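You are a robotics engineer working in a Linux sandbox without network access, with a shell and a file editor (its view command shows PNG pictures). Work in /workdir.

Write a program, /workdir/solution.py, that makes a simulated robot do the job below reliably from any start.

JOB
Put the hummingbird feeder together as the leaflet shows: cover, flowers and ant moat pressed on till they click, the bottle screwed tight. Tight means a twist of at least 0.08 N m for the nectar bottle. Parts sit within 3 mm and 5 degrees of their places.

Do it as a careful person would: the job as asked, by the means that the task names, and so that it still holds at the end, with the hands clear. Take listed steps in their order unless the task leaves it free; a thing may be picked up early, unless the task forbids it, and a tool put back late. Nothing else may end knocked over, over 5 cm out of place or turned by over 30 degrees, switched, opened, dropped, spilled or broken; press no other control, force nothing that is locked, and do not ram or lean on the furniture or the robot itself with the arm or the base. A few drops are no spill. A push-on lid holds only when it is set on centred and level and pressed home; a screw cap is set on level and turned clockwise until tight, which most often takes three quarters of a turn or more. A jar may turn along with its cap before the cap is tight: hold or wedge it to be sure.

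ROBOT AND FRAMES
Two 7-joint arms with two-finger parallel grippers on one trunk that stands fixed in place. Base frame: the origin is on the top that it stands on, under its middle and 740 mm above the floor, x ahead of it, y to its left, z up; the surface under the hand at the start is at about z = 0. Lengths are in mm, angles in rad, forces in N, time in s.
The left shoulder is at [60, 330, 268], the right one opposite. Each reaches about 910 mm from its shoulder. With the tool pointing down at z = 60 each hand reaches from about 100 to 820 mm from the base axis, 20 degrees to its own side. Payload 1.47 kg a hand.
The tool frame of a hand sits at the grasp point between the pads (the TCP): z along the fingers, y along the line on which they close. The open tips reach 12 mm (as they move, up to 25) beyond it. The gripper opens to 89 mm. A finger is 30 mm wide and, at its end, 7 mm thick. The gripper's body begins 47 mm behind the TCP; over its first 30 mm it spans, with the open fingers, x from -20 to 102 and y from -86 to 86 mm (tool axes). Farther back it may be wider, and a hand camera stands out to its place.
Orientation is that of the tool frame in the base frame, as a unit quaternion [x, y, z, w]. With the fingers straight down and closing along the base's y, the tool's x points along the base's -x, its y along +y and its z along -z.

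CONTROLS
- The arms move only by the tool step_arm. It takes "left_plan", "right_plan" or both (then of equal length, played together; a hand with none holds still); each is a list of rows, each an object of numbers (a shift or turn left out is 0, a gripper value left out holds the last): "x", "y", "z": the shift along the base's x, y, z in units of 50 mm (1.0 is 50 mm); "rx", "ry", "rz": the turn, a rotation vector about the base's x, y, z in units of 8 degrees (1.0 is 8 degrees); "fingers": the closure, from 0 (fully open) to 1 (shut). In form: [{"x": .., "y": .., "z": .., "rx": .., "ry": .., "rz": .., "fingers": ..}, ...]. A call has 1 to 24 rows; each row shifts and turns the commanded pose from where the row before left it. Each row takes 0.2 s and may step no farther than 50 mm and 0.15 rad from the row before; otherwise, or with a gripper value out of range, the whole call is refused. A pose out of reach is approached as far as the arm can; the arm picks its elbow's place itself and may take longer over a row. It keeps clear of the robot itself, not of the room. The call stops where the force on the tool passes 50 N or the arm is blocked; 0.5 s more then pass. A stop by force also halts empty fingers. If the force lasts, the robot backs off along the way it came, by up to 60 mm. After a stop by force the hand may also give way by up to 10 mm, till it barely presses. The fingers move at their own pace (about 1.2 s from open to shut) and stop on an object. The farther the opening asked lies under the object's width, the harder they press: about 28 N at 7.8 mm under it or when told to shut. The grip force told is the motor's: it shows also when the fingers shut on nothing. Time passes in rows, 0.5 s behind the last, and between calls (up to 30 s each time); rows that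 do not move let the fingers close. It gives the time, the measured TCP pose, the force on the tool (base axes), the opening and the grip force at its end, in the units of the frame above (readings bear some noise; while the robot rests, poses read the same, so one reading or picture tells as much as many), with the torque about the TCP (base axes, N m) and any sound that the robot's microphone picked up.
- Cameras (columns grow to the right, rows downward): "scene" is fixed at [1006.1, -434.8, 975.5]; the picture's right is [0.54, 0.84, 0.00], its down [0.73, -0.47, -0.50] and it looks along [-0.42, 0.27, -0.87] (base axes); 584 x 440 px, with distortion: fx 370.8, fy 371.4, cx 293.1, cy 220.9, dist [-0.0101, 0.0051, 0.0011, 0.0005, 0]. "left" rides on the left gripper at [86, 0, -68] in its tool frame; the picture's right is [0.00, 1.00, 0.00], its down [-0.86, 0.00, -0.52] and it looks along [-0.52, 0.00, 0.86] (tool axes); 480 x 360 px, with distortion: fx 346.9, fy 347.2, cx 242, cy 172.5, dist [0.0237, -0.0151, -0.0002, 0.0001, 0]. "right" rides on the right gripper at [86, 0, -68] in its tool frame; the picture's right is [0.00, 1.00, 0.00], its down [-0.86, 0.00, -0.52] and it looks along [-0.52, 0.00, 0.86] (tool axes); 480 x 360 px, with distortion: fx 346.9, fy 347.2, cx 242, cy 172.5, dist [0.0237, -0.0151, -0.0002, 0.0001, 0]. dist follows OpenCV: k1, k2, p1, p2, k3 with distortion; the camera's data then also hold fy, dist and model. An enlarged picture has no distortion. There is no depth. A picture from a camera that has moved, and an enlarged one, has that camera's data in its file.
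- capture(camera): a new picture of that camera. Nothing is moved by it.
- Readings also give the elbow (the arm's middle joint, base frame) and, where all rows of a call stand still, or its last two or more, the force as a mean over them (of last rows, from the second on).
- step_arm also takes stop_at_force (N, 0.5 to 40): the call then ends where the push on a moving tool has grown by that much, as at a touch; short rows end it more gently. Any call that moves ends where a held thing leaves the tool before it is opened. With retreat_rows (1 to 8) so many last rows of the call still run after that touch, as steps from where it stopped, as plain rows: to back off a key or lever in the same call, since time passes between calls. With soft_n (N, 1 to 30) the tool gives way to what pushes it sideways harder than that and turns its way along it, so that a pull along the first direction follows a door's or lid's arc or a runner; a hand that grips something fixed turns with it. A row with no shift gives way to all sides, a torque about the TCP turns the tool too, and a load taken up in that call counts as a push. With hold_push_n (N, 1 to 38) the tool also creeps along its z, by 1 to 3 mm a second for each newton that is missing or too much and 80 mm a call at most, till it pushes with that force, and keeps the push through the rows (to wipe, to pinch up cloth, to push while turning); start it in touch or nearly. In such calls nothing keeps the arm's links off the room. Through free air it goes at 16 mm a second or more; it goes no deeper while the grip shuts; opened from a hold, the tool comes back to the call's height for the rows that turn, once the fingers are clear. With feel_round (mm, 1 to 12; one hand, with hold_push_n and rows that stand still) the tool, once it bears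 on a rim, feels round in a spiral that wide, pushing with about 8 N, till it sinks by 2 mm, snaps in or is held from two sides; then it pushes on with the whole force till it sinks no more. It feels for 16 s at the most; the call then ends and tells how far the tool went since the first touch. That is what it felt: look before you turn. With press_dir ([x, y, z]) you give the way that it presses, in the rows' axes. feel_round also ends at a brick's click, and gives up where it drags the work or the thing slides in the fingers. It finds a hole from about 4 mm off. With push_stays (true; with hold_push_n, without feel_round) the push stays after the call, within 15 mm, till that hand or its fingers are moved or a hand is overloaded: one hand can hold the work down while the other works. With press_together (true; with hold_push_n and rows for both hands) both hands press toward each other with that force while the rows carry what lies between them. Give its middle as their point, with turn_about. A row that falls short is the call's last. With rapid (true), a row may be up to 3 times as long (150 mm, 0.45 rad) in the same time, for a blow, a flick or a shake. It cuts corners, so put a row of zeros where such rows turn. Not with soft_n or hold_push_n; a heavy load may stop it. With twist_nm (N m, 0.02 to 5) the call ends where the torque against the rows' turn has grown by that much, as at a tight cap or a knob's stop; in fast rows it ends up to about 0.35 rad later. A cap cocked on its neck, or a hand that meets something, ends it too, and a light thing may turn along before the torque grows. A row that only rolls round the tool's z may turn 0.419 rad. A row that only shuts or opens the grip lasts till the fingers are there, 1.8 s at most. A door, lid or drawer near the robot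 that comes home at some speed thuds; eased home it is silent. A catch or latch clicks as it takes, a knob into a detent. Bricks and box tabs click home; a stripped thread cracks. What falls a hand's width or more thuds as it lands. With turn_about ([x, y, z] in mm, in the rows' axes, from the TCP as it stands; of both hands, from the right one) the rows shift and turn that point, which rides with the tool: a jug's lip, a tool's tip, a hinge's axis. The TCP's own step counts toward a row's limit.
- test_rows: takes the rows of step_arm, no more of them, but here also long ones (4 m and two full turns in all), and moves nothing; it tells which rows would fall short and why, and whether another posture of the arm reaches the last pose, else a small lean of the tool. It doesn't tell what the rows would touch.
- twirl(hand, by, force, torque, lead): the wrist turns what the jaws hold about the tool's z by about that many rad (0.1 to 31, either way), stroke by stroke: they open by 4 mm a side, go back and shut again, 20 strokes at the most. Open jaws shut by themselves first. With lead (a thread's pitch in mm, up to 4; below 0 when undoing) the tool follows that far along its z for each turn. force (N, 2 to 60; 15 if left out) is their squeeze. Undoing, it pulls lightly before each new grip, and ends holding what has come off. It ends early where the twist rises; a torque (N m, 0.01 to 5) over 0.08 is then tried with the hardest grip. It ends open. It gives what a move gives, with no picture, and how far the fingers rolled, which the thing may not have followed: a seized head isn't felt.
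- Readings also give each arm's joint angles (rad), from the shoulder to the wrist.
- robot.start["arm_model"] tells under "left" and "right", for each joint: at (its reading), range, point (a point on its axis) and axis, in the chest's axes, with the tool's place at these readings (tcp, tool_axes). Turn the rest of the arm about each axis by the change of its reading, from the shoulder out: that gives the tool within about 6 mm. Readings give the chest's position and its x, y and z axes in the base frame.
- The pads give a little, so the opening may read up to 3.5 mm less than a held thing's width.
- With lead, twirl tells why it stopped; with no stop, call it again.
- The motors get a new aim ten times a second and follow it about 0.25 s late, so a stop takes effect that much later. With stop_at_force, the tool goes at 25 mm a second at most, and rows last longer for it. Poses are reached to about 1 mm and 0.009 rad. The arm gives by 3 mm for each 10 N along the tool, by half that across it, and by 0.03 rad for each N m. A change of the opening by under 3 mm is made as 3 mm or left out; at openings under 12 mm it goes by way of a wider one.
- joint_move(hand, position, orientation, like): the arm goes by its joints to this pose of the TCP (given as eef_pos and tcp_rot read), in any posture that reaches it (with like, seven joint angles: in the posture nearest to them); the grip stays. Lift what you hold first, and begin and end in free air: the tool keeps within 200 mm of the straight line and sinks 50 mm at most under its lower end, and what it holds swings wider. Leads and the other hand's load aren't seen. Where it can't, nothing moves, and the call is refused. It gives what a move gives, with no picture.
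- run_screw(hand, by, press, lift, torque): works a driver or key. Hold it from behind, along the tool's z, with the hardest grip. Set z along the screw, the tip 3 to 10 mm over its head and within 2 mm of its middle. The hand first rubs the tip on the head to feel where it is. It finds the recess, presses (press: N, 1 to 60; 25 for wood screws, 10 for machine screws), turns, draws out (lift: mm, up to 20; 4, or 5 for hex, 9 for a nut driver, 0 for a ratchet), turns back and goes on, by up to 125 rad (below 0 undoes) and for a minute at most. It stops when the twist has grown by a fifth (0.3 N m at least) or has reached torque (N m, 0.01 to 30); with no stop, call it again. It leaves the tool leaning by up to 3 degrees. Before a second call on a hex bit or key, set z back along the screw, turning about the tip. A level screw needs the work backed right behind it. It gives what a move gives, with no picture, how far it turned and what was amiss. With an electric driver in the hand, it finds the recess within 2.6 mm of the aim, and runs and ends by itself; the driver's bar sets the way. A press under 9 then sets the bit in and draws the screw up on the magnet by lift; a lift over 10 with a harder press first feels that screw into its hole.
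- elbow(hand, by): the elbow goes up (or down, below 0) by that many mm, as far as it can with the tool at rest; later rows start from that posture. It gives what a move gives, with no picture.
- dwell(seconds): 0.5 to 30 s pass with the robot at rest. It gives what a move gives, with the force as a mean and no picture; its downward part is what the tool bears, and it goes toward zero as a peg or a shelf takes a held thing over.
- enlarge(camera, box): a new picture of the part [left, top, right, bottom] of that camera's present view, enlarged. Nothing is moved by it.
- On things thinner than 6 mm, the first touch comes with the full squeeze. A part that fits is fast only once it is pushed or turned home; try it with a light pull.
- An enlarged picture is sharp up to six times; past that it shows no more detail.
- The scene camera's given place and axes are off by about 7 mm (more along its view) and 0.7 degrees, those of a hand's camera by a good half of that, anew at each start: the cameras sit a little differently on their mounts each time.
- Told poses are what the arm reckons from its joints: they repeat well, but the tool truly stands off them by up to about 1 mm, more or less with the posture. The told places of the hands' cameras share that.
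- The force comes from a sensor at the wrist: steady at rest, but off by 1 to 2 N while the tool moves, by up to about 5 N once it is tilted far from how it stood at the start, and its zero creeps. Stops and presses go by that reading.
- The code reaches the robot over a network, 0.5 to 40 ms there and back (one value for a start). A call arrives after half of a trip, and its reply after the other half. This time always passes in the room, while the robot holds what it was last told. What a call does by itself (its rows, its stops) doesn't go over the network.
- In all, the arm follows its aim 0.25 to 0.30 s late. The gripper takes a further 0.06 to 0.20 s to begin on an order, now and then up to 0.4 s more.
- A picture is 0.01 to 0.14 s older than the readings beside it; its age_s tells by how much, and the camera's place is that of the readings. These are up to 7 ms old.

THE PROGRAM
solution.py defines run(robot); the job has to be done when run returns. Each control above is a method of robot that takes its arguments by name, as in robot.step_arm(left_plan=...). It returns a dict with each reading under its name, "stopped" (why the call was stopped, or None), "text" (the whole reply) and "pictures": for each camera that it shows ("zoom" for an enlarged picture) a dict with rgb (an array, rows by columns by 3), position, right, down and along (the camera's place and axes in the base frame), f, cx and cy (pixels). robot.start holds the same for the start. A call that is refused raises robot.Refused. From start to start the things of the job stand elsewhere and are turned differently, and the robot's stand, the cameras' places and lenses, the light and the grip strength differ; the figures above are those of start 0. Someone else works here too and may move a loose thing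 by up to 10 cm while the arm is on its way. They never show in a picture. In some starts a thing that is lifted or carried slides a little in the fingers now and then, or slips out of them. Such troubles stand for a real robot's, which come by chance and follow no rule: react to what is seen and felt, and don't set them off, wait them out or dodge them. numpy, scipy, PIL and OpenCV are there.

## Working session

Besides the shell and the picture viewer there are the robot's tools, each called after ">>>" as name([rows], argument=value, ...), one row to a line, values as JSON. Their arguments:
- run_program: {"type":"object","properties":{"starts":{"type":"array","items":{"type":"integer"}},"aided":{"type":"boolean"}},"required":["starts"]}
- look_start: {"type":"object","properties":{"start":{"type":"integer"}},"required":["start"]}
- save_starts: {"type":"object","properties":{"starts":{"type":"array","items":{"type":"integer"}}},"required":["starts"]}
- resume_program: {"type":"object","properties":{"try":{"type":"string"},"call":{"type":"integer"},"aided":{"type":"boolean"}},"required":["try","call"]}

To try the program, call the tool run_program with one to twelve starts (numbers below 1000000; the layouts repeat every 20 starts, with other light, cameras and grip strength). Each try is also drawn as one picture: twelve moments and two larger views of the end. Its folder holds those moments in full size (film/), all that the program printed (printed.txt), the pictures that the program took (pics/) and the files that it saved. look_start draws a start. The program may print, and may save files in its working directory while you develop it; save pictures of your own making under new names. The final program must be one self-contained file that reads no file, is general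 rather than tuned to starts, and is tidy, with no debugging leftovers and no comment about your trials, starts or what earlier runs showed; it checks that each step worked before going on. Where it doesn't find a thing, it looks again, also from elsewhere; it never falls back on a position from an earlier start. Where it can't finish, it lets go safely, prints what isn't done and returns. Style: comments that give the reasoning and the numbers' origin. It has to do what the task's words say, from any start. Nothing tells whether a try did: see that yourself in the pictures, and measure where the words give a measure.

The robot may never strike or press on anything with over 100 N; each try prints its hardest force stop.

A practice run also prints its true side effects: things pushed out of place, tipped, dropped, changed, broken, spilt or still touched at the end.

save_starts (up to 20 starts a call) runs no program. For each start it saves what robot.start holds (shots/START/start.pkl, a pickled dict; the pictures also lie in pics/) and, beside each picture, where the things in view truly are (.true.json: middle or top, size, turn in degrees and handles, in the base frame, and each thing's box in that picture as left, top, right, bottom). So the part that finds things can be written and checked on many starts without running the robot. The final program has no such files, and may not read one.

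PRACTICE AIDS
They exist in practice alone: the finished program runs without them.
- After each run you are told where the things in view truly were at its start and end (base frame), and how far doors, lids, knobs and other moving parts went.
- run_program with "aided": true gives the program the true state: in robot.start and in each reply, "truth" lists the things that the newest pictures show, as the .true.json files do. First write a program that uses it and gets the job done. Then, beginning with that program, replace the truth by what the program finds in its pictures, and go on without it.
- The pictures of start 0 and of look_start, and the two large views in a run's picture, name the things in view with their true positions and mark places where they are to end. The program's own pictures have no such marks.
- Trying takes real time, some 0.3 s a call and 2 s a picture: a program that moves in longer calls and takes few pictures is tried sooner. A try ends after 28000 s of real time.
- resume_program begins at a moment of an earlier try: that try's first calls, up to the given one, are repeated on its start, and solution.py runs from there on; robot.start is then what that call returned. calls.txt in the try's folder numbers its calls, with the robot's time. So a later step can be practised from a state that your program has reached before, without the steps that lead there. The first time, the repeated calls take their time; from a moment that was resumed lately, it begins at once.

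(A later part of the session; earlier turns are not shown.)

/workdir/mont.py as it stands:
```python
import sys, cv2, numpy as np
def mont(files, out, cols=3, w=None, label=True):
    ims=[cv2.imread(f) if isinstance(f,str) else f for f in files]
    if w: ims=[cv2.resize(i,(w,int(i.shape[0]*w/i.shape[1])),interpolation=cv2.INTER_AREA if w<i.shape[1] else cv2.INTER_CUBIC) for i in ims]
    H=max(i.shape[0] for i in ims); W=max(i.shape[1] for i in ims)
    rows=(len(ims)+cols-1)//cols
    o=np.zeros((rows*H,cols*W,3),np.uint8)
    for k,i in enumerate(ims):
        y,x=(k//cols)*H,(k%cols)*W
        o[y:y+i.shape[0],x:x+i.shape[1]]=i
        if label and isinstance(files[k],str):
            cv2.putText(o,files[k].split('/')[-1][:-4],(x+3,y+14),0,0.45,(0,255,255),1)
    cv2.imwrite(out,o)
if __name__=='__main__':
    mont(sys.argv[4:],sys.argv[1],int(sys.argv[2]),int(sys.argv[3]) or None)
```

```bash
cd /workdir && cat src/32_shapes.py src/33_kinds.py src/34_fit.py
```

```text
# ---------------------------------------------------------------- the parts' shapes

def circle(radius, z, count=48):
    angles = around(count)
    return np.c_[radius * np.cos(angles), radius * np.sin(angles), np.full(count, float(z))]


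def lathe(profile, count=48):
    """The corner points of a convex body of revolution, from (radius, height) pairs."""
    return np.vstack([circle(radius, z, count) for radius, z in profile])


def slab(half_width, y_range, end, corner):
    """A finger's plate: 45 mm long up to its end, where the corners are rounded."""
    rim = [(half_width - corner * (1 - np.cos(a)), end - corner * (1 - np.sin(a)))
           for a in np.linspace(0, np.pi / 2, 4)] + [(half_width, end - 45)]
    return np.array([(side * x, y, z) for x, z in rim for side in (-1, 1) for y in y_range])


def plank(start, end):
    """A length of the drying board, which is 70 mm wide and 12 mm thick."""
    return np.array([(x, y, z) for x in (start, end) for y in (-35, 35) for z in (0, 12)], float)


def hoop(inner, outer, low, high):
    """A ring as 24 convex lengths."""
    corners = np.stack([circle(radius, z, 24) for radius in (inner, outer) for z in (low, high)], 1)
    return list(np.concatenate([corners, np.roll(corners, 1, 0)], 1))


class Shape:
    """A thing as convex pieces, in a frame at its foot with z up as it sits in the feeder.

    Holes are dark discs that face up, each with the pieces that can hide it. Stripes are thin red
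    circles. Wires take room, but hardly show. Screens are what is opaque of an open thing."""

    def __init__(self, colour, pieces, holes=(), stripes=(), wires=(), screens=()):
        self.colour, self.pieces, self.holes, self.stripes = colour, pieces, holes, stripes
        self.solids = pieces + list(wires)
        self.screens = screens or self.solids
        self.points = np.vstack(self.solids)
        self.centre = Z * (self.points[:, 2].min() + self.points[:, 2].max()) / 2
        self.size = 2 * np.linalg.norm(self.points - self.centre, axis=1).max()

    def middle(self, pose):
        return pose[0] + pose[1] @ self.centre

    def lowest(self, pose):
        return float(pose[0][2] + (self.points @ pose[1][2]).min())

    def standing(self, rotation, at, floor=0.0):
        """The pose with this rotation whose middle is over a place and that touches the floor."""
        pose = at - rotation @ self.centre, rotation
        return shifted(pose, (floor - self.lowest(pose)) * Z)

    def columns(self, pose):
        """Upright columns (x, y, radius, top) that hold the shape: a row of them for each piece."""
        columns = []
        for piece in self.solids:
            points = pose[0] + piece @ pose[1].T
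            middle, (long, wide), angle = cv2.minAreaRect(points[:, :2].astype('f4'))
            along = heading(np.radians(angle + 90 * (wide > long)))[:2]
            half, radius = abs(long - wide) / 2, min(long, wide) / 2
            columns += [(*(middle + along * step), radius, points[:, 2].max())
                        for step in np.linspace(-half, half, 1 + round(4 * half / max(radius, 4)))]
        return np.array(columns)

    @cached_property
    def balls(self):
        """Small balls spread over the outline, to stand for the thing while it is carried."""
        radius, chosen = 1 + self.size / 30, [self.points[0]]
        apart = np.linalg.norm(self.points - chosen[0], axis=1)
        while apart.max() > 4.5 * radius:
            chosen.append(self.points[apart.argmax()])
            apart = np.minimum(apart, np.linalg.norm(self.points - chosen[-1], axis=1))
        chosen = np.array(chosen)
        return np.c_[chosen - radius * unit(chosen - self.centre), np.full(len(chosen), radius)]


def fingers_shape(width):
    """Both fingers in the tool frame: rubber pad, steel plate and the block behind it."""
    tip, half = tip_reach(width), width / 2
    return Shape('dark', [piece * vec(1, side, 1) for side in (-1, 1) for piece in (
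        slab(14.6, (half, half + 1.9), tip - 0.7, 2.6), slab(15.8, (half + 1.9, half + 7), tip + 0.3, 3.3),
        slab(7.1, (half + 7, half + 14.4), tip - 9.2, 2))])


# All sizes were measured by fitting these shapes to close-ups from many sides.
PORTS = [42.9 * heading(a) for a in around(4)]
PETALS = [8.4 * heading(a) for a in around(5)]
BASIN = Shape('red', [lathe([(49, 0), (64.3, 14), (64.3, 18.4)]), lathe([(58.85, 18), (58.85, 38.4)])])
RING = Shape('dark', [lathe([(87.6, 9.2), (90, 11.5), (90, 15.9), (87.6, 18.2)], 72),
                      lathe([(64.5, 0), (64.5, 11)])],
             screens=hoop(83, 90, 9.5, 18) + hoop(60, 64.5, 0, 11))
COVER = Shape('red', [lathe([(63.05, 0), (63.05, 13)]), lathe([(19, 13), (19, 30)], 24)]
              + [port + lathe([(9.5, 13), (9.5, 24)], 16) for port in PORTS],
              holes=[(circle(13.95, 28.55), ())] + [(port + circle(4.8, 22.9, 24), (1,)) for port in PORTS])
FLOWER = Shape('yellow', [lathe([(3.9, 0), (4.65, 1), (4.65, 9)], 16),
                          lathe([(7.25, 11), (7.25, 21.3), (5, 24.7)], 20)]
               + [petal + lathe([(7.05, 9.1), (7.05, 11.1)], 24) for petal in PETALS],
               holes=[(circle(1.78, 24.7, 16), ())])
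BOTTLE = Shape('pink', [lathe([(13.75, 0), (13.75, 20)], 24),
                        lathe([(13.75, 20), (27, 40), (27, 101), (20, 106.5)]),
                        lathe([(20, 106.5), (20, 118.8), (19, 120)], 32)],
               stripes=[circle(27.1, z) for z in (55.2, 70.2, 85.2)])
MOAT = Shape('red', [lathe([(23.9, 0), (23.9, 15.8)]), lathe([(26.95, 15.8), (26.95, 35.9)])],
             wires=[lathe([(10, 36), (10, 50), (4, 56)], 12)])
SOCKETS = np.array([x * X for x in (-46, 16, 78, 140)])
BOARD = Shape('wood', [plank(-172.5, 172.5), plank(-172.5, -156), plank(156, 172.5),
                       lathe([(9, 12), (9, 55)], 16) - 129 * X]
              + [socket + lathe([(11, 12), (11, 24)], 16) for socket in SOCKETS],
              holes=[(socket + circle(4.8, 23, 16), ()) for socket in SOCKETS])


# ---------------------------------------------------------------- what is known of each kind of part

@dataclass(eq=False)
class Grip:
    """A way to hold a part: tool poses in the part's frame that differ by a turn about its axis."""
    poses: list
    width: float  # what the jaws read on the part
    opening: float  # to come and go with
    cost: float
    seats: bool = True  # whether the part can be put into the feeder so


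def side_grips(width, opening, low, tilts, radius=0.0, deeper=0.0, cost=0.0, seats=True):
    """Jaws that close square to the part's axis, at a radius from it, with the fingers' lowest
    corner at height low. A tilt above zero leans the fingers so that the camera is underneath."""
    grips = []
    for tilt in tilts:
        along = np.sin(tilt) * X - np.cos(tilt) * Z
        # The more the fingers lean, the nearer to the axis their lowest corner has to come.
        short = max(15 * (1 - abs(tilt) / 0.7), -4)
        tips = vec(np.sign(tilt) * (15 * abs(np.cos(tilt)) - short), radius, low + 15 * abs(np.sin(tilt)))
        pose = tips + (deeper - tip_reach(width)) * along, np.c_[np.cross(Y, along), Y, along]
        poses = [compose((np.zeros(3), turn(yaw * Z)), pose) for yaw in around(24)]
        grips.append(Grip(poses, width, opening, cost + 1.5 * abs(tilt), seats))
    return grips


def petal_grips():
    """Jaws across a flower's two side petals. They pass outside all of it, so the fingers may come
    from any side of that line: straight down on it as it lies, or aslant to turn it over."""
    grips = []
    for angle, cost in ((1.53, 0.0), (0.72, 1.0), (2.16, 1.0)):
        along = vec(-np.sin(angle), 0, -np.cos(angle))
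        at = vec(2.6, 0, 10.1) + (4.5 - tip_reach(29.3)) * along
        grips += [Grip([(at, np.c_[np.cross(side, along), side, along])], 29.3, 41, cost, False) for side in (Y, -Y)]
    return grips


def rough_grips(tilt):
    """Jaws round all of a flower that lies at a tilt, at any heading: to get it out of a corner."""
    table = invert(FLOWER.standing(leaning(tilt, [0])[0], np.zeros(3)))
    return [replace(grip, poses=[compose(table, pose) for pose in grip.poses])
            for grip in side_grips(28, 41, 2.5, [0] + both_ways(0.45), cost=4, seats=False)]


def leaning(tilt, yaws):
    """Rotations that tip a part over by tilt, its x axis upward, toward each of the yaws."""
    return [turn(yaw * Z) @ turn(-tilt * Y) for yaw in yaws]


def both_ways(*tilts):
    return [side * tilt for tilt in tilts for side in (1, -1)]


@dataclass(eq=False)
class Kind:
    name: str
    shape: Shape
    pattern: list  # how it looks from above, as bands for TopView.places
    rests: list  # for each way in which it can lie, its rotations at several yaws
    grips: list = ()
    lay: tuple = (0.0,)  # the tilts at which it is handier than as it lay, the best first
    back: float = 55.0  # how far the fingers draw back to be clear of it
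    seat: float = 0.0  # the height of its foot in the finished feeder
    entry: float = 0.0  # how far above its seat it first meets the feeder
    loose: float = 0.0  # how far above its seat it stops till it is pressed or screwed
    tamp: tuple = ()  # the opening and the height at which the finger tips can bear on its top
    snags: list = ()  # columns on it that the fingers must miss
    half: float = 0.0  # half the length of its pattern's middle line
    tries: int = 3  # how many of the best-covering yaws are worth a fit
    enough: float = 0.55  # the share of its contour that shows that it is there


UPRIGHT = [[np.eye(3)]]
DISC = [('red', 0, 55, 1), ('red', 70, 82, -1)]
KINDS = {kind.name: kind for kind in (
    # Seen from above, only the dark hole in its middle tells the cover from the basin.
    Kind('basin', BASIN, DISC + [('dark', 0, 11, -0.3)], UPRIGHT,
         side_grips(5.5, 22, 23, [0] + both_ways(0.35, 0.6), radius=57.5)),
    Kind('ring', RING, [('dark', 80, 91, 1), ('dark', 100, 112, -1), ('dark', 20, 50, -1)], UPRIGHT,
         side_grips(8, 19, 7, [0] + both_ways(0.35, 0.6), radius=86.5), seat=18.4, entry=20,
         snags=[(*r * heading(a)[:2], 3, 16) for a in around(6) for r in (68, 74, 80)]),
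    Kind('cover', COVER, DISC, [leaning(0, around(24)[:6])],
         side_grips(38.8, 50, 15, [0] + both_ways(0.4, 0.7, 1.0)), seat=30, entry=8.5, loose=2.3,
         tamp=(26, 30), tries=6, snags=[(*port[:2], 9.5, 24) for port in PORTS]),
    # A flower stands on its stem, or lies on two petals and its stem (41 degrees) or bud (124).
    Kind('flower', FLOWER, [('yellow', 0, 11, 1), ('yellow', 20, 30, -0.7)],
         [leaning(0, around(15)[:3]), leaning(0.72, around(16)), leaning(2.16, around(16))],
         side_grips(13.8, 25, 13.2, [0] + both_ways(0.25, 0.5, 0.75))
         + side_grips(13.8, 21, 16, [0] + both_ways(0.5), cost=1)
         + petal_grips() + rough_grips(0.72) + rough_grips(2.16),
         lay=(0, 0.9), seat=45, entry=9, loose=1.5, tamp=(0, 24.7), enough=0.65),
    # The bottle goes in only with the camera on the neck's side, where it sees neck and boss.
    Kind('bottle', BOTTLE, [('pink', 0, 22, 1), ('pink', 36, 46, -1)], 
         [leaning(np.pi / 2 + lean, around(20)) for lean in (0, 0.2, -0.2)],
         side_grips(53.6, 72, 52, (0.8, 1.05), deeper=3)
         + side_grips(53.6, 72, 52, both_ways(np.pi / 2, 1.2, 1.95, 2.3), deeper=3, seats=False),
         lay=(), back=85, seat=44.5, entry=15.5, loose=8.5, half=25, tries=4, enough=0.6),
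    Kind('moat', MOAT, [('red', 0, 24, 1), ('red', 36, 48, -1)], UPRIGHT + [leaning(np.pi / 2, around(12))],
         side_grips(54.5, 70, 17, [0] + both_ways(0.4, 0.8)), seat=152, entry=12.5, loose=3, tamp=(44, 35.9)),
    Kind('board', BOARD, [('wood', 0, 32, 1), ('wood', 42, 56, -1)], UPRIGHT, half=137, enough=0.4),
)}


# ---------------------------------------------------------------- fitting shapes to pictures

def edge_normals(corners):
    along = unit(np.roll(corners, -1, 0) - corners)
    return along[:, ::-1] * (1, -1)


def outside_by(corners, pixels):
    """How many pixels each point lies outside a convex outline; below zero inside."""
    normals = edge_normals(corners)
    return (pixels @ normals.T - (corners * normals).sum(1)).max(1)


def contour(shape, pose, view, spacing):
    """Points on the lines that the shape shows from this camera, about spacing pixels apart.

    Returns their places in the shape's frame, the lines' normals in the picture (pointing off the
    shape's colour), and each one's kind: 0 outline, 1 hole, 2 stripe."""
    camera = (view.at - pose[0]) @ pose[1]

    def traced(points, step):
        pixels = view.project(pose[0] + points @ pose[1].T)
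        hull = outline_of(pixels)
        corners, ends = pixels[hull], np.c_[points, pixels][np.r_[hull, hull[0]]]
        run = np.r_[0, np.cumsum(np.linalg.norm(np.diff(ends[:, 3:], axis=0), axis=1) + 1e-6)]
        stops = np.interp(np.arange(step / 2, run[-1] + step / 2, step), run, np.arange(len(run)))
        side = np.minimum(stops.astype(int), len(hull) - 1)
        samples = ends[side] + (ends[side + 1] - ends[side]) * (stops - side)[:, None]
        return corners, samples[:, :3], samples[:, 3:], edge_normals(corners)[side]

    found = []

    def keep(trace, wanted, sign, kind):
        found.append(np.c_[trace[1], sign * trace[3], np.full(len(trace[1]), kind)][wanted])

    def clear_of(trace, others):
        return np.all([outside_by(other[0], trace[2]) > 0.5 for other in others] + [trace[2][:, 0] < 1e9], 0)

    pieces = [traced(piece, spacing) for piece in shape.pieces]
    for trace in pieces:
        keep(trace, clear_of(trace, [other for other in pieces if other is not trace]), 1, 0)
    for points, hiders in shape.holes:
        if unit(camera - points[0])[2] > 0.2:
            trace = traced(points, spacing / 3)
            keep(trace, clear_of(trace, [pieces[i] for i in hiders]), -1, 1)
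    for points in shape.stripes:
        trace = traced(points, spacing)
        keep(trace, (unit(trace[1] * (1, 1, 0)) * unit(camera - trace[1])).sum(1) > 0.25, 1, 2)
    found = np.vstack(found)
    return found[:, :3], found[:, 3:5], found[:, 5]


def matches(shape, pose, view, reach, colour):
    """Looks up to reach mm to both sides of the shape's contour for the picture's own lines.

    Returns the contour points that the picture can show, for each the normal of the plane through
    the camera and the line that was found, and how clear that line is, from 0 to 1."""
    scale = view.pixels_per_mm(pose[0] + pose[1] @ shape.centre)
    local, normals, kinds = contour(shape, pose, view, np.clip(shape.size * scale / 45, 2, 8))
    points = pose[0] + local @ pose[1].T
    shown = view.shows(points)
    if shown.sum() < 8:
        return np.zeros((0, 3)), np.zeros((0, 3)), np.zeros(0)
    local, normals, kinds, pixels = local[shown], normals[shown], kinds[shown], view.project(points[shown])
    half = int(max(reach * scale, 2)) + 1
    steps = np.arange(-half - 4, half + 5)
    across = pixels[:, None] + steps[:, None] * normals[:, None]
    logs, tint = view.sample(view.logs, across), view.sample(colour, across)
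    middle = np.arange(4, len(steps) - 4)
    # An edge is a change of colour; it counts fully where the part's own colour ends there.
    linear = np.exp(logs / 2)
    change = np.linalg.norm(linear[:, middle + 1] - linear[:, middle - 1], axis=-1)
    fall = logs[:, middle - 3] - logs[:, middle + 3]
    if shape.colour == 'dark':
        ending = np.clip(-2 * fall.min(-1), 0, 1)  # a ratio, which also holds in deep shade
    else:
        ending = np.maximum(tint[:, middle - 3] - tint[:, middle + 3], (kinds[:, None] == 1) * fall.max(-1)).clip(0, 1)
    clear = np.tanh(change / 0.8) * (0.15 + 0.85 * np.tanh(ending / 0.4))
    # A stripe is a narrow dip in the green.
    dip = np.clip(np.minimum(logs[:, middle - 4, 1], logs[:, middle + 4, 1]) - logs[:, middle, 1], 0, None)
    change = np.where(kinds[:, None] == 2, dip, change)
    clear = np.where(kinds[:, None] == 2, np.tanh(dip / 0.2), clear)
    padded = np.pad(change, ((0, 0), (1, 1)), constant_values=np.inf)
    peaks = (change >= padded[:, :-2]) & (change >= padded[:, 2:])
    best = np.argmax(peaks * clear * np.exp(-0.5 * (steps[middle] / half) ** 2), 1).clip(1, len(middle) - 2)
    each = np.arange(len(best))
    before, top, after = (change[each, best + i] for i in (-1, 0, 1))
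    offset = steps[middle][best] + np.clip((after - before) / (2 * (2 * top - before - after) + 1e-6), -1, 1)
    hits = pixels + offset[:, None] * normals
    planes = unit(np.cross(view.rays(hits), view.rays(hits + normals[:, ::-1] * (1, -1))))
    return local, planes, (peaks * clear)[each, best]


def fit(shape, pose, views, slack, reaches=(8, 5, 3, 2, 1.2), frame=np.eye(3)):
    """Moves a shape from a first guess till its contour lies on the lines in the views.

    slack: how far the guess may be off, as three shifts and three turns in the axes of frame.
    Returns the pose and the share of the contour that the worst of the views bears out."""
    colours = [view.colour(shape.colour) for view in views]
    (start, first_rotation), rotation = pose, pose[1]
    centre = first = start + rotation @ shape.centre
    hold = np.kron(np.eye(2), frame.T) / np.array(slack, float)[:, None]
    for reach in reaches:
        found = [matches(shape, (centre - rotation @ shape.centre, rotation), view, reach, colour)
                 for view, colour in zip(views, colours)]
        local, planes, clear = (np.concatenate(column) for column in zip(*found))
        which = np.repeat(np.arange(len(views)), [len(each[0]) for each in found])
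        cameras = np.array([view.at for view in views])[which]
        pixel = np.array([1 / view.pixels_per_mm(centre) for view in views])[which]
        for narrowing in (0.6, 0.3, 0.2, 0.2):
            arms = (local - shape.centre) @ rotation.T
            misses = (planes * (centre + arms - cameras)).sum(1)
            spread = np.maximum(reach * narrowing, 0.7 * pixel)
            # Neighbouring points share their errors, so together they weigh as about 30 would.
            weights = clear / (1 + (misses / spread) ** 2) ** 2 / spread ** 2 * 30 * len(views) / max(len(local), 30)
            slopes = np.c_[planes, np.cross(arms, planes)]
            moved = hold @ np.r_[centre - first, turn_between(first_rotation, rotation)]
            step = np.linalg.solve(slopes.T * weights @ slopes + hold.T @ hold,
                                   -slopes.T @ (weights * misses) - hold.T @ moved)
            centre, rotation = centre + step[:3], turn(step[3:]) @ rotation
    borne = np.minimum(clear / 0.5, 1) * (np.abs(misses) < 0.35 + shape.size / 300 + pixel)
    share = min(borne[which == i].sum() / max((which == i).sum(), 25) for i in range(len(views)))
    return (centre - rotation @ shape.centre, rotation), float(share)
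```

```bash
cd /workdir && cat src/36_find.py exp/dev.py; cat dev/lg.sh dev/vw.py
```

```text
# ---------------------------------------------------------------- finding things on the table

REACHED = (-330, -930), (1030, 930)  # the corners of all that the arms can get at
CELL = 20.0
TALL = 75.0  # no part stands this high on the table


def stereo_points(first, second):
    """Points in the room from two views side by side, wherever both show the same marking."""
    right = unit(second.at - first.at)
    along = unit(first.axes[:, 2] - first.axes[:, 2] @ right * right)
    span, focal = 96, first.focal[0]  # 96 px of disparity reach as near as 220 mm
    columns, rows = np.meshgrid(np.arange(-span, first.size[0]), np.arange(first.size[1]))
    rays = (along + (columns[..., None] - first.middle[0]) / focal * right
            + (rows[..., None] - first.middle[1]) / focal * np.cross(along, right))
    greys = [view.sample(view.logs.mean(-1), view.project(view.at + 500 * rays)) for view in (first, second)]
    matcher = cv2.StereoSGBM_create(0, span, 7, 200, 1200, 1, 0, 15, 80, 1)
    shift = matcher.compute(*(np.clip((grey - 2.4) * 80, 0, 255).astype('u1') for grey in greys)) / 16
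    slopes = [cv2.Sobel(grey, cv2.CV_32F, 1, 0) / 8 for grey in
              (greys[0], first.sample(greys[1], np.dstack([columns + span - shift, rows])))]
    both, one, two = (cv2.blur(a * b, (7, 7)) for a, b in (slopes, slopes[:1] * 2, slopes[1:] * 2))
    good = (shift > 5) & (np.abs(slopes[0]) > 0.03) & (both > 0.9 * np.sqrt(np.abs(one * two)))
    points = first.at + rays[good] * focal * length(second.at - first.at) / shift[good, None]
    return points[first.shows(points, 6) & second.shows(points, 6)]


def leaflet_corners(points):
    """The corners of the sloping plane that holds most of the tall points, from the table up."""
    points = points[:: max(1, len(points) // 4000)]
    random, best = np.random.default_rng(0), np.zeros(len(points), bool)
    for _ in range(300 if len(points) > 300 else 0):
        first = points[random.integers(len(points))]
        near = np.linalg.norm(points - first, axis=1) < 300
        normal = unit(np.cross(*(random.choice(points[near], 2) - first)))
        on_it = near & (np.abs((points - first) @ normal) < 7)
        if 0.25 < abs(normal[2]) < 0.93 and on_it.sum() > best.sum() and points[on_it, 2].std() > 15:
            best = on_it
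    if not best.any():
        return None
    for _ in range(2):
        middle = points[best].mean(0)
        normal = np.linalg.svd(points[best] - middle, full_matrices=False)[2][2]
        best = (np.abs((points - middle) @ normal) < 8) & (np.linalg.norm(points - middle, axis=1) < 300)
    across = unit(np.cross(Z, normal))
    up = np.cross(normal, across)
    # The print ends about 12 mm short of the card's edges.
    left, right = np.percentile((points[best] - middle) @ across, (0.5, 99.5)) + (-15, 15)
    top = np.percentile((points[best] - middle) @ up, 99.5) + 20
    return np.array([middle + a * across + b * up for a, b in
                     ((left, -middle[2] / up[2]), (right, -middle[2] / up[2]), (right, top), (left, top))])


def leaflet_columns(corners):
    """Columns under the card and under its stand, which reaches 25 mm past the upper edge."""
    across, up = corners[1] - corners[0], corners[3] - corners[0]
    wide, deep, radius = length(across), length(up[:2]), 14
    return np.array([(*(corners[0] + across * a / wide + up * b / deep)[:2], radius, up[2] * min(b + 6, deep) / deep)
                     for a in np.linspace(radius - 3, wide - radius + 3, int(wide / 18))
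                     for b in np.arange(radius - 3, deep + 25 - radius / 2, 16)])


def cell_columns(points):
    """Columns over the cells that hold many points and have such neighbours: no chance matches."""
    cells, which, counts = np.unique(np.round(points[:, :2] / CELL), axis=0, return_inverse=True, return_counts=True)
    columns = np.array([(*cells[i] * CELL, CELL * 0.7, np.sort(points[which.ravel() == i, 2])[-6] + 10)
                        for i in np.flatnonzero(counts >= 15)]).reshape(-1, 4)
    alike = (np.abs(columns[:, None] - columns) < (1.5 * CELL, 1.5 * CELL, 1, 90)).all(-1)
    return columns[alike.sum(1) >= 3]


def tall_things(pairs):
    """The leaflet's corners, if it was seen, and columns for it and for all else that is tall."""
    points = np.vstack([stereo_points(*pair) for pair in pairs])
    points = points[(points[:, 2] > TALL) & ((points[:, :2] > REACHED[0]) & (points[:, :2] < REACHED[1])).all(1)]
    robot = np.vstack([MAST_BALLS] + [pairs[0][0].balls[hand][:5] for hand in HANDS])
    points = points[ball_gaps(points[:, None], 0, robot) > 45]
    corners = leaflet_corners(points)
    if corners is None:
        return None, cell_columns(points)
    card = leaflet_columns(corners)
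    rest = cell_columns(points)
    beside = np.linalg.norm(rest[:, None, :2] - card[:, :2], axis=-1).min(1, initial=99) > 2 * CELL
    return corners, np.vstack([card, rest[beside]])


def dark_lines(dark):
    """Of a map of darkness with pixels of about 4 mm, what is narrow: not the floor or a shadow."""
    return np.minimum(cv2.morphologyEx(dark, cv2.MORPH_TOPHAT, np.ones((11, 11), 'u1')) / 0.1, 1)


class TopView:
    """Views straightened onto a plane at about the parts' height and blended into one map."""

    STEP = 4.0

    def __init__(self, views, leaflet, low, high, height=18.0):
        x, y = np.meshgrid(*(np.arange(a, b, self.STEP) for a, b in zip(low, high)))
        self.points = np.dstack([x, y, np.full(x.shape, height)])
        self.views, self.weights, self.maps = views, [], {}
        for view in views:
            printed = np.zeros(view.rgb.shape[:2], 'u1')
            if leaflet is not None:
                # The leaflet's pictures show the same parts. Only what is before the camera is drawn.
                steps = np.linspace(0, 1, 30)[:, None]
                rim = np.vstack([a + steps * (b - a) for a, b in zip(leaflet, np.roll(leaflet, 1, 0))])
                if (view.depth(rim) > 30).sum() > 3:
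                    fill(printed, view.project(rim[view.depth(rim) > 30]))
            seen = view.shows(self.points) & (view.sample(printed, view.project(self.points)) == 0)
            self.weights.append((seen * (500 / np.linalg.norm(self.points - view.at, axis=-1)) ** 4).astype('f4'))
        self.seen = (sum(self.weights) > 0.05).astype('f4')

    def blend(self, colour):
        if colour not in self.maps:
            total = sum(weight * view.sample(view.colour(colour), view.project(self.points))
                        for view, weight in zip(self.views, self.weights))
            image = total / (sum(self.weights) + 1e-6) * self.seen
            self.maps[colour] = dark_lines(image) if colour == 'dark' else image
        return self.maps[colour]

    def vouch_for(self, place, radius):
        """Lets the surroundings of a place count as table, whatever their colour."""
        near = np.linalg.norm((self.points - place)[..., :2], axis=-1) < radius
        self.maps['grey'] = np.maximum(self.blend('grey'), near * self.seen)

    def band(self, image, inner, outer, least_seen, half=0.0, angle=0.0):
        """Round each place, the mean of an image between two distances from a line 2 half long.
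        Where less than the least share of that band was seen, the unseen counts as zero."""
        steps = np.arange(-int((half + outer) / self.STEP), int((half + outer) / self.STEP) + 1) * self.STEP
        u, v = turn(-angle * Z)[:2, :2] @ np.reshape(np.meshgrid(steps, steps), (2, -1))
        distance = np.hypot(np.maximum(np.abs(u) - half, 0), v).reshape(len(steps), -1)
        kernel = ((distance >= inner) & (distance <= outer)).astype('f4')
        total, seen = (cv2.filter2D(each, -1, kernel / kernel.sum(), borderType=cv2.BORDER_CONSTANT)
                       for each in (image, self.seen))
        return total / np.maximum(seen, least_seen)

    def places(self, bands, half=0.0):
        """The spots (score, place, angle) that best match a pattern of bands (colour, inner and
        outer radius, weight), best first. Only those with grey round them are on this table."""
        angles = around(2 + 2 * int(half / 4))[:1 + int(half / 4)]
        scores = np.array([sum(weight * self.band(self.blend(colour), inner, outer, 0.6 if weight > 0 else 0.2, half, angle)
                               for colour, inner, outer, weight in bands) for angle in angles])
        size = bands[0][2]
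        best = scores.max(0) * np.clip(self.band(self.blend('grey'), size + 15, size + 60, 0.33) / 0.45, 0, 1)
        spots = []
        while best.max() > 0.12 and len(spots) < 8:
            at = np.unravel_index(best.argmax(), best.shape)
            spots.append((float(best[at]), self.points[at], angles[scores[(slice(None), *at)].argmax()]))
            best[np.linalg.norm(self.points - self.points[at], axis=-1) < 2 * size + half] = 0
        return spots


def silhouette_guesses(shape, rests, view, near, within):
    """Slides the shape's silhouette in each resting pose over the picture, up to within mm from a
    place. Returns the poses where they cover most of the colour and least else, best first."""
    shrink = min(1.0, 48 / (shape.size * view.pixels_per_mm(near)))
    colour, hidden = (cv2.resize(image, None, fx=shrink, fy=shrink, interpolation=cv2.INTER_AREA)
                      for image in (view.colour(shape.colour), view.robot_mask))
    gain = np.where(hidden, -0.1, (dark_lines(colour) if shape.colour == 'dark' else colour) - 0.5).astype('f4')
    pixel, slide, half = view.project(near), int(within * view.pixels_per_mm(near) * shrink) + 1, 34
    corner = np.round(pixel * shrink) - half - slide
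    window = cv2.warpAffine(gain, np.c_[np.eye(2), -corner], (2 * (half + slide) + 1,) * 2, borderValue=-0.2)
    guesses = []
    for rest in rests:
        height = shape.middle(rest)[2]
        at = view.ground(pixel, height) - rest[1] @ shape.centre
        stamp = np.zeros((2 * half + 1,) * 2, 'u1')
        for piece in shape.screens:
            fill(stamp, (view.project(at + piece @ rest[1].T) - pixel) * shrink + half)
        scores = cv2.matchTemplate(window, stamp.astype('f4'), cv2.TM_CCORR)
        _, score, _, best = cv2.minMaxLoc(scores)
        centre = view.ground((corner + best + half + 0.5) / shrink - 0.5, height)
        guesses.append((score, (centre - rest[1] @ shape.centre, rest[1])))
    return [pose for _, pose in sorted(guesses, key=lambda guess: -guess[0])]


def tilt_of(pose):
    return angle_between(pose[1][:, 2], Z)


def measure(shape, guess, view, floors):
    """Fits a thing that lies about. floors(place) gives the heights that it can lie on there.

    One picture tells distance and a slight tilt poorly. So the thing is taken to rest on a floor
    as guessed, unless it fits clearly better leaning, or even lying on something unknown."""
    loose, share = fit(shape, guess, [view], (8, 8, 3, 0.12, 0.12, 0.3))
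    found = [(loose, share - 0.2)]
    for (at, rotation), lean, doubt in ((guess, 0.003, 0.0), (loose, 0.03, 0.1)):
        middle = at + rotation @ shape.centre
        for floor in floors(middle):
            height = shape.middle(shape.standing(rotation, middle, floor))[2]
            start = shape.standing(rotation, view.ground(view.project(middle), height), floor)
            pose, share = fit(shape, start, [view], (8, 8, 0.4, lean, lean, 0.3))
            found.append((pose, share - doubt))
    return best_of(found)


def measure_held(shape, guess, view):
    """Fits a held thing, in the tool frame. It counts as slid only if that fits clearly better."""
    def fitted(start, slack, reaches):
        pose, share = fit(shape, compose(view.tool, start), [view], slack, reaches, view.tool[1])
        return compose(invert(view.tool), pose), share

    firm = fitted(guess, (1.5, 0.5, 1.5, 0.005, 0.02, 0.02), (3, 2, 1.2))
    if firm[1] > 0.93:
        return firm
    pads = (tip_reach(view.width) - 10) * Z
    slides = [(5 * way, np.eye(3)) for way in (0 * X, X, -X, Z, -Z)]
    slides += [(pads - turn(by * Y) @ pads, turn(by * Y)) for by in both_ways(0.15, 0.35)]
    slack = 4, 1, 4, 0.03, 0.15, 0.05
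    slid = best_of(fitted(compose(slide, guess), slack, (8, 5, 3, 2, 1.2)) for slide in slides)
    return slid if slid[1] > firm[1] + 0.07 else firm


def shown_share(shape, pose, view):
    return view.shows(pose[0] + contour(shape, pose, view, 4)[0] @ pose[1].T).mean()


def recognise(kind, view, near, floors, within=35):
    """The pose and share of the best fit to a part that lies within some mm of a place. A fit that
    is mostly hidden counts for less: a few stray edges would bear it out."""
    guesses = []
    for rests in kind.rests:
        poses = [kind.shape.standing(rest, near, max(floors(near))) for rest in rests]
        guesses += silhouette_guesses(kind.shape, poses, view, near, within)[:kind.tries]

    def judged(guess):
        pose, share = measure(kind.shape, guess, view, floors)
        return pose, share * min(1, shown_share(kind.shape, pose, view) / 0.6)

    best = best_of(map(judged, guesses))
    if kind.shape.stripes:  # they look the same end for end
        flipped = 2 * np.vstack(kind.shape.stripes).mean(0), turn(np.pi * X)
        best = best_of([best, judged(compose(best[0], flipped))])
    return best


def spokes_turned(pose, view):
    """The ring's pose with its x axis along one of its six spokes, which the outline doesn't show."""
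    points = pose[0] + circle(74, 11, 180) @ pose[1].T
    light = view.sample(view.logs.max(-1), view.project(points)[None])[0]
    thin = np.clip(np.minimum(np.roll(light, 3), np.roll(light, -3)) - light, 0, 0.3) * view.shows(points)
    return pose[0], pose[1] @ turn(np.angle(thin @ np.exp(6j * around(180))) / 6 * Z)


# ---- development layer: logs and overlays only
CAP = 900
def _dev():
    import os, sys, time, pickle, resource, traceback, builtins
    np.set_printoptions(precision=1, suppress=True, linewidth=250)
    G = globals(); log = open('log.txt', 'w'); st = dict(t=0, n=0, truth=[], k=0, fit=None); os.makedirs('ov', exist_ok=True); store = open('views.pkl', 'wb')
    def P(*a): builtins.print('%5.1f' % st['t'], *a, file=log, flush=True)
    def pr(*a): P('PRINT', *a); builtins.print('%.0f' % st['t'], *a)
    G['print'] = pr
    def wrap(cls, name):
        def deco(f):
            old = getattr(cls, name) if cls else G[name]
            new = lambda *a, **k: f(old, *a, **k)
            setattr(cls, name, new) if cls else G.__setitem__(name, new)
        return deco
    def where():
        f, names = sys._getframe(3), []
        while f and len(names) < 3:
            if f.f_code.co_name not in ('<lambda>', '_', 'step', '<genexpr>'): names.append(f.f_code.co_name)
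            f = f.f_back
        return '<'.join(names)
    def keep(v):
        if not hasattr(v, 'id'):
            v.id = st['k'] = st['k'] + 1
            d = {k: x for k, x in v.__dict__.items() if k not in ('logs', 'colours', 'robot_mask', 'rgb')}; d['png'] = cv2.imencode('.png', v.rgb)[1]; d['truth'] = st['truth']; d['t'] = st['t']; d['where'] = where()
            pickle.dump(('view', d), store); store.flush()
        return v
    def overlay(view, shape, pose, name, text):
        im = np.ascontiguousarray(view.rgb[:, :, ::-1]).copy(); im[view.robot_mask > 0] = im[view.robot_mask > 0] * 0.75 + (40, 10, 0)
        loc = contour(shape, pose, view, 5)[0]; W = pose[0] + loc @ pose[1].T
        for u, ok in zip(view.project(W), view.shows(W)):
            if abs(u).max() < 3000: cv2.circle(im, tuple(np.round(u * 8).astype(int).tolist()), 8, (0, 255, 0) if ok else (255, 0, 0), -1, shift=3)
        cv2.putText(im, text, (4, 20), 0, .6, (0, 255, 255), 2); cv2.imwrite('ov/%03d_%s.jpg' % (view.id, name), im)
        pickle.dump(('fit', dict(id=view.id, name=name, pose=pose, text=text, mask=np.packbits(view.robot_mask))), store); store.flush()
    def against(part, pose):
        c = part.shape.middle(pose); L = [t for t in st['truth'] if part.name in t['name']]
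        if not L: return ''
        t = min(L, key=lambda t: length(t['centre'] - c)); return 'err %s tilt %s' % (c - t['centre'], t['tilt'])
    @wrap(Rig, 'call')
    def _(old, self, control, **k):
        try: r = old(self, control, **k)
        except self.robot.Refused as e: P('REFUSED', control, where(), str(e)[:200]); raise
        st['t'] = r.get('time_s', st['t']); st['n'] += 1; st['truth'] = r.get('truth') or st['truth']
        if st['t'] > CAP: raise SystemError('time cap')
        if control == 'dwell': P('dwell', r['left_force'], r['right_force']); return r
        if control in ('capture', 'enlarge'):
            if r.get('heard'): P('HEARD', r['heard'])
            return r
        h = k.get('hand') or [x for x in k if 'plan' in x][0][:-5]; at, R = self.pose(h)
        extra = '|'.join(l for l in r['text'].split('\n') if not l.startswith(('left_', 'right_', 'chest', 'time_s', 'truth', 'stopped')) and 'joints allow' not in l)[:200]
        P('  #%d' % st['n'], where(), h[0], at, 'tilt %.0f' % np.degrees(angle_between(R[:, 2], -Z)), 'F', np.array(r[h + '_force']), 'Tz', self.twist(h), 'w', self.width(h), 'q7 %.2f' % self.spin(h), k.get('hold_push_n', ''), ('STOP ' + r['stopped'][:110]) if r['stopped'] else '', extra)
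        return r
    @wrap(Rig, 'view_of')
    def _(old, *a): return keep(old(*a))
    @wrap(Rig, 'calibrate')
    def _(old, self, hand):
        b = self.calibration[hand]; old(self, hand)
        if b != self.calibration[hand]: P('calib', hand, self.correction[hand][0], '%.2f' % self.calibration[hand])
    @wrap(Table, 'accept')
    def _(old, self, part, pose, share, view):
        w = where().split('<')[0]; w = sys._getframe(2).f_code.co_name
        P('SEE', w, part.name, 'v%d' % view.id, part.shape.middle(pose), 'tilt %.1f' % np.degrees(tilt_of(pose)), 'low %.1f' % part.shape.lowest(pose), 'share %.2f' % share, against(part, pose), 'LOW' if share <= part.kind.enough else '')
        overlay(view, part.shape, pose, w + '_' + part.name, '%.0fs %s %.2f' % (st['t'], w, share)); return old(self, part, pose, share, view)
    @wrap(None, 'fit')
    def _(old, shape, pose, views, *a, **k):
        r = old(shape, pose, views, *a, **k); st['fit'] = ((st['fit'] or [])[-1:] + [(r, views[-1])]); return r
    @wrap(None, 'measure_held')
    def _(old, shape, b, v):
        r, share = old(shape, b, v); part = sys._getframe(2).f_locals['held'].part; pose = compose(v.tool, r)
        P('HAND', part.name, 'v%d' % v.id, 'd', shape.middle(r) - shape.middle(b), np.degrees(turn_between(b[1], r[1])), 'share %.2f' % share, against(part, pose), 'LOW' if share < .5 else '')
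        pickle.dump(('fit', dict(id=v.id, name='guess_' + part.name, pose=b, text='')), store)
        overlay(v, shape, pose, 'hand_' + part.name, '%.0fs hand %.2f' % (st['t'], share)); return r, share
    @wrap(Table, 'spot')
    def _(old, self, views, parts, *a):
        old(self, views, parts, *a)
        for p in parts: P('SPOT', p.name, p.pose and p.place, 'v%d' % views[-1].id)
        if len(parts) > 1: P('leaflet', None if self.leaflet is None else self.leaflet.round().tolist(), 'tall', len(self.rig.obstacles['tall']))
    @wrap(Table, 'refine_board')
    def _(old, self, *a): old(self, *a); P('BOARD', self.board.place, '%.0f' % np.degrees(azimuth(self.board.pose[1][:, 0])), ['%.2f' % f[0][1] for f in st['fit']])
    @wrap(Job, 'plan')
    def _(old, self, part, targets):
        t0 = time.process_time(); r = old(self, part, targets)
        P('PLAN', part.name, r and (r[0], 'grip %d' % part.kind.grips.index(r[1]), r[2].place, r[2].tilt, r[2].seat is not None), 'cpu %.1f' % (time.process_time() - t0)); return r
    @wrap(Job, 'run')
    def _(old, self):
        try: old(self)
        except Exception: P(traceback.format_exc()); raise
        finally: P('END cpu %.0f' % time.process_time(), 'MB', resource.getrusage(0).ru_maxrss // 1024)
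_dev()
#!/bin/bash
# lg.sh run from to [width]
awk -v a=$2 -v b=$3 '$1+0>=a && $1+0<=b' /workdir/runs/$1/log.txt | sed 's/  */ /g; s/\[ /[/g; s/STOP stopped.*hand): the force on the tool changed.*/TOUCH/; s/ Tz [-0-9.]*//; s/array//' | cut -c1-${4:-140}
"""loads views.pkl of a run into View objects of the present source"""
import pickle, glob, types, numpy as np, cv2, sys
np.set_printoptions(precision=2, suppress=True, linewidth=200)
S = types.ModuleType('S'); sys.modules['S'] = S
exec(compile(''.join(open(f).read() for f in sorted(glob.glob('/workdir/src/*.py'))), 'S', 'exec'), S.__dict__)
def load(run):
    views, fits = {}, []
    with open(f'/workdir/runs/{run}/views.pkl', 'rb') as f:
        while True:
            try: k, d = pickle.load(f)
            except Exception: break
            if k == 'view': views[d['id']] = d
            else: fits.append(d)
    return views, fits
def view(d, correction=None):
    v = S.View.__new__(S.View); v.__dict__.update(d); v.rgb = cv2.imdecode(d['png'], 1)
    if correction is not None: v.at, v.axes = S.compose(v.told, correction)
    v.colours = {}
    if not hasattr(v, 'far'): v.far = np.inf
    return v
def draw(v, shape=None, pose=None, text='', mask=True):
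    im = np.ascontiguousarray(v.rgb[:, :, ::-1]).copy()
    if mask: im[v.robot_mask > 0] = im[v.robot_mask > 0] * 0.75 + (40, 10, 0)
    if shape is not None:
        loc = S.contour(shape, pose, v, 5)[0]; W = pose[0] + loc @ pose[1].T
        for u, ok in zip(v.project(W), v.shows(W)):
            if abs(u).max() < 3000: cv2.circle(im, tuple(np.round(u * 8).astype(int).tolist()), 8, (0, 255, 0) if ok else (255, 0, 0), -1, shift=3)
    cv2.putText(im, text, (4, 20), 0, .6, (0, 255, 255), 2)
    return im
def mont(ims, cols, out='/workdir/v/a.png', w=480):
    ims = [cv2.resize(i, (w, w * 3 // 4), interpolation=cv2.INTER_AREA) for i in ims]
    while len(ims) % cols: ims.append(np.zeros_like(ims[0]))
    cv2.imwrite(out, np.vstack([np.hstack(ims[i:i + cols]) for i in range(0, len(ims), cols)]))
```

```bash
cd /workdir && cat runs/017_start12/printed.txt | head -20; grep -n "PRINT" runs/017_start12/log.txt | head -5; dev/lg.sh 017_start12 0 60 | grep -E "SPOT|leaflet|BOARD"
```

```text
149 the flowers: the fingers met something on their way to the flower
225 the flowers: the fingers met something on their way to the flower
244 the flowers: the fingers met something on their way to the flower
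267 the flowers: the fingers met something on their way to the flower
296 the flowers: the fingers met something on their way to the flower
321 the flowers: the fingers met something on their way to the flower
339 the flowers: the fingers met something on their way to the flower
367 the flowers: the fingers met something on their way to the flower
395 the flowers: the fingers met something on their way to the flower
416 the flowers: the fingers met something on their way to the flower
434 the flowers: the fingers met something on their way to the flower
460 the flowers: the fingers met something on their way to the flower
486 the flowers: the fingers met something on their way to the flower
507 the flowers: the fingers met something on their way to the flower
528 the flowers: the fingers met something on their way to the flower
548 the flowers: the fingers met something on their way to the flower
566 the flowers: the fingers met something on their way to the flower
585 the flowers: the fingers met something on their way to the flower
606 the flowers: the fingers met something on their way to the flower
626 the flowers: the fingers met something on their way to the flower
131:148.7 PRINT the flowers: the fingers met something on their way to the flower
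191:224.6 PRINT the flowers: the fingers met something on their way to the flower
203:244.4 PRINT the flowers: the fingers met something on their way to the flower
216:267.0 PRINT the flowers: the fingers met something on their way to the flower
229:295.8 PRINT the flowers: the fingers met something on their way to the flower
 35.6 SPOT basin [262. -202. 19.2] v20
 35.6 SPOT ring [362. -414. 9.1] v20
 35.6 SPOT cover [582. -530. 15.] v20
 35.6 SPOT bottle [170. -130. 27.] v20
 35.6 SPOT moat [190. -346. 28.] v20
 35.6 SPOT board [-50. -118. 27.5] v20
 35.6 SPOT flower [326. -106. 12.3] v20
 35.6 SPOT flower [146. -274. 12.3] v20
 35.6 SPOT flower [42. -230. 24.4] v20
 35.6 SPOT flower [154. 58. 12.3] v20
 35.6 leaflet [[630.0, -291.0, 0.0], [333.0, 37.0, 0.0], [456.0, 147.0, 282.0], [752.0, -181.0, 282.0]] tall 420
 35.6 BOARD [-51.3 -123.1 27.5] 145 ['0.61', '0.55']
```

```bash
cd /workdir && ls runs/017_start12 runs/017_start12/ov | head -100 | tr '\n' ' '
```

```text
runs/017_start12: calls.txt film film.png log.txt ov pics printed.txt solution.py views.pkl  runs/017_start12/ov: 021_identify_basin.jpg 022_identify_bottle.jpg 023_confirm_basin.jpg 024_hand_basin.jpg 025_identify_basin.jpg 026_identify_ring.jpg 028_hand_ring.jpg 029_hand_ring.jpg 030_track_basin.jpg 031_identify_ring.jpg 032_identify_flower.jpg 033_identify_cover.jpg 034_confirm_cover.jpg 035_hand_cover.jpg 036_hand_cover.jpg 037_track_ring.jpg 038_identify_flower.jpg 039_confirm_flower.jpg 040_hand_flower.jpg 041_hand_flower.jpg 042_track_cover.jpg 043_identify_flower.jpg 044_confirm_flower.jpg 045_identify_flower.jpg 046_confirm_flower.jpg 047_hand_flower.jpg 048_hand_flower.jpg 049_track_cover.jpg 050_identify_flower.jpg 051_confirm_flower.jpg 052_hand_flower.jpg 053_hand_flower.jpg 054_track_cover.jpg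 055_identify_flower.jpg 056_confirm_flower.jpg 057_identify_flower.jpg 058_confirm_flower.jpg 059_identify_flower.jpg 060_confirm_flower.jpg 061_identify_flower.jpg 062_confirm_flower.jpg 063_identify_flower.jpg 064_confirm_flower.jpg 065_identify_flower.jpg 066_confirm_flower.jpg 067_identify_flower.jpg 068_confirm_flower.jpg 069_identify_flower.jpg 070_confirm_flower.jpg 071_identify_flower.jpg 072_confirm_flower.jpg 073_identify_flower.jpg 074_confirm_flower.jpg 075_identify_flower.jpg 076_confirm_flower.jpg 077_identify_flower.jpg 078_confirm_flower.jpg 079_identify_flower.jpg 080_confirm_flower.jpg 081_identify_flower.jpg 082_confirm_flower.jpg 083_identify_flower.jpg 084_confirm_flower.jpg 085_identify_flower.jpg 086_confirm_flower.jpg 087_identify_flower.jpg 088_confirm_flower.jpg 089_identify_flower.jpg 090_confirm_flower.jpg 091_identify_flower.jpg 092_confirm_flower.jpg 093_identify_flower.jpg 094_confirm_flower.jpg 
```

```bash
cd /workdir && dev/lg.sh 017_start12 130 150 190; dev/lg.sh 017_start12 205 268 190; python3 mont.py v/a.png 3 480 runs/017_start12/ov/04{3,4}_* runs/017_start12/ov/05{5,6,7,8}_*
```

```text
132.3 #123 leg<reach<park r [190.1 -494.4 598. ] tilt 0 F [0.3 -0.2 -0.4] w 24.8 q7 -0.89 
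133.3 #124 leg<reach<park r [191.2 -494.8 557.7] tilt 0 F [0.3 -0.3 0.2] w 24.8 q7 -0.90 
136.1 #125 leg<reach<aim l [192. -274.5 86. ] tilt 27 F [-0.3 0.2 -0.4] w 88.8 q7 -1.00 
136.1 SEE identify flower v43 [136.4 -273.5 12.3] tilt 0.0 low -0.0 share 0.89 err [-0.6 -0.5 -0.7] tilt 0 
136.1 PLAN flower ('right', 'grip 6', ([287.9, -209.9, 45. ]), 0.0, True) cpu 0.7
140.3 #127 leg<reach<park l [248.5 421.2 558.1] tilt 0 F [-0.1 0.2 -0.1] w 88.8 q7 0.44 
141.0 #128 fingers<pick<bring r [191.2 -494.8 558.1] tilt 0 F [0.3 -0.3 -0.2] w 24.8 q7 -0.90 
146.1 #129 leg<reach<pick r [161.6 -240.1 81.8] tilt 43 F [0.1 0.6 -0.2] w 24.8 q7 2.88 
146.1 SEE confirm flower v44 [137.3 -273.5 12.4] tilt 0.0 low 0.0 share 1.00 err [0.3 -0.5 -0.6] tilt 0 
147.0 #131 line<pick<bring r [155.5 -242.7 74.4] tilt 43 F [-0.4 0.5 -0.5] w 24.8 q7 2.84 
148.7 #132 feel<pick<bring r [145.7 -258.3 54.7] tilt 43 F [-0.4 0.9 -0.4] w 24.8 q7 2.85 right hand out of reach, approached as far as the arm can: row 2 (row 2: the arm would meet the robo
148.7 PRINT the flowers: the fingers met something on their way to the flower
206.0 #178 fingers<release<click_in l [309.3 -267. 83.6] tilt 0 F [-0.2 0.1 -0.1] w 24.8 q7 0.80 
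207.0 #179 line<release<click_in l [308.1 -265.3 135.3] tilt 0 F [-0.2 0. -0.5] w 24.8 q7 0.79 
209.6 #180 leg<reach<aim l [284.9 -206.9 119.8] tilt 28 F [-0.1 0.1 -0.4] w 24.8 q7 2.12 
214.6 #181 leg<reach<aim l [160.9 -232.6 87.1] tilt 27 F [0. -0.2 -0.3] w 24.8 q7 -1.70 
214.6 SEE identify flower v55 [137.4 -272.1 12.5] tilt 0.0 low 0.1 share 0.94 err [0.4 0.9 -0.5] tilt 0 
214.6 PLAN flower ('right', 'grip 6', ([364.6, -243. , 45. ]), 0.0, True) cpu 0.7
219.0 #183 leg<reach<park l [249. 421.8 557.7] tilt 0 F [-0.2 0.2 -0.4] w 24.8 q7 -2.68 
219.7 #184 fingers<pick<bring r [190.9 -494.5 558.2] tilt 0 F [-0.3 0.2 -1. ] w 24.8 q7 2.24 
222.0 #185 leg<reach<pick r [160. -236.5 82.2] tilt 43 F [-0.1 1.2 -0.4] w 24.8 q7 2.85 
222.0 SEE confirm flower v56 [137.2 -273.3 12.3] tilt 0.0 low -0.0 share 1.00 err [0.2 -0.3 -0.7] tilt 0 
222.9 #187 line<pick<bring r [154.9 -242.4 74.9] tilt 43 F [-0.5 0.9 -0.7] w 24.8 q7 2.84 
224.6 #188 feel<pick<bring r [145.4 -258.1 54. ] tilt 43 F [-0.3 0.9 -0.3] w 24.8 q7 2.86 right hand out of reach, approached as far as the arm can: row 2 (row 2: the arm would meet the robo
224.6 PRINT the flowers: the fingers met something on their way to the flower
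227.9 #189 feel<recover<persist r [169.6 -217.7 105.6] tilt 43 F [-0.4 0.5 -0.9] w 24.8 q7 2.83 
230.2 #190 leg<reach<park r [190.6 -495. 558.2] tilt 0 F [0.2 -0.3 -0.7] w 24.8 q7 2.24 
234.7 #191 leg<reach<aim l [185.8 -273.4 88.5] tilt 27 F [-0.1 0.1 -0.3] w 24.8 q7 -1.01 
234.7 SEE identify flower v57 [137.1 -273.4 12.4] tilt 0.0 low 0.0 share 0.89 err [0.1 -0.4 -0.6] tilt 0 
234.7 PLAN flower ('right', 'grip 6', ([364.6, -243. , 45. ]), 0.0, True) cpu 0.7
238.8 #193 leg<reach<park l [249.5 421.5 558.5] tilt 0 F [-0.2 0. -0.1] w 24.8 q7 0.44 
239.6 #194 fingers<pick<bring r [191.2 -494.7 558.1] tilt 0 F [0. 0.1 -0.8] w 24.8 q7 2.24 
241.8 #195 leg<reach<pick r [158.7 -237.1 82.1] tilt 43 F [-0.3 0.7 -0.5] w 24.8 q7 2.85 
241.8 SEE confirm flower v58 [137.4 -273.4 12.3] tilt 0.0 low -0.0 share 1.00 err [0.4 -0.4 -0.7] tilt 0 
242.8 #197 line<pick<bring r [155.9 -242.7 74.7] tilt 43 F [-0.4 0.8 -0.8] w 24.8 q7 2.85 
244.4 #198 feel<pick<bring r [146.4 -258.6 54.8] tilt 43 F [0. 0.9 -0.6] w 24.8 q7 2.86 right hand out of reach, approached as far as the arm can: row 2 (row 2: the arm would meet the robot'
244.4 PRINT the flowers: the fingers met something on their way to the flower
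247.8 #199 feel<recover<persist r [170.5 -217.2 106.3] tilt 43 F [-0.3 0.7 -0.4] w 24.8 q7 2.85 
250.7 #200 leg<reach<park r [191.7 -494.8 557.1] tilt 0 F [0.1 0.2 -0.3] w 24.8 q7 2.24 
254.3 #201 leg<reach<aim l [185.3 -273.3 88. ] tilt 27 F [-0.2 0. -0.3] w 24.8 q7 -1.01 
254.3 SEE identify flower v59 [137.3 -273.7 12.4] tilt 0.0 low 0.1 share 0.90 err [0.3 -0.7 -0.6] tilt 0 
254.3 PLAN flower ('right', 'grip 5', ([364.6, -243. , 45. ]), 0.0, True) cpu 0.7
259.4 #203 leg<reach<park l [250. 421.4 558.2] tilt 0 F [-0.2 -0.1 -0.4] w 24.8 q7 0.44 
260.9 #204 fingers<pick<bring r [190.5 -494.4 558. ] tilt 0 F [0. 0.1 -1.2] w 24.8 q7 2.24 
262.8 #205 leg<reach<pick r [307.4 -432.4 527. ] tilt 22 F [0.2 -0.2 -0.8] w 24.8 q7 1.28 
265.4 #206 leg<reach<pick r [175.2 -291.6 81.2] tilt 43 F [0.3 -0.2 -1.1] w 24.8 q7 0.18 
265.4 SEE confirm flower v60 [137.5 -273.1 12.3] tilt 0.0 low -0.0 share 0.78 err [0.5 -0.1 -0.7] tilt 0 
266.2 #208 line<pick<bring r [169.9 -289.4 75.5] tilt 43 F [0.1 -0.2 -1. ] w 24.8 q7 0.18 
267.0 #209 feel<pick<bring r [168.6 -289.1 74.4] tilt 43 F [0.1 -0.2 -1.1] w 24.8 q7 0.18 right hand out of reach, approached as far as the arm can: row 1 (row 1: the arm would meet the robo
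267.0 PRINT the flowers: the fingers met something on their way to the flower
```

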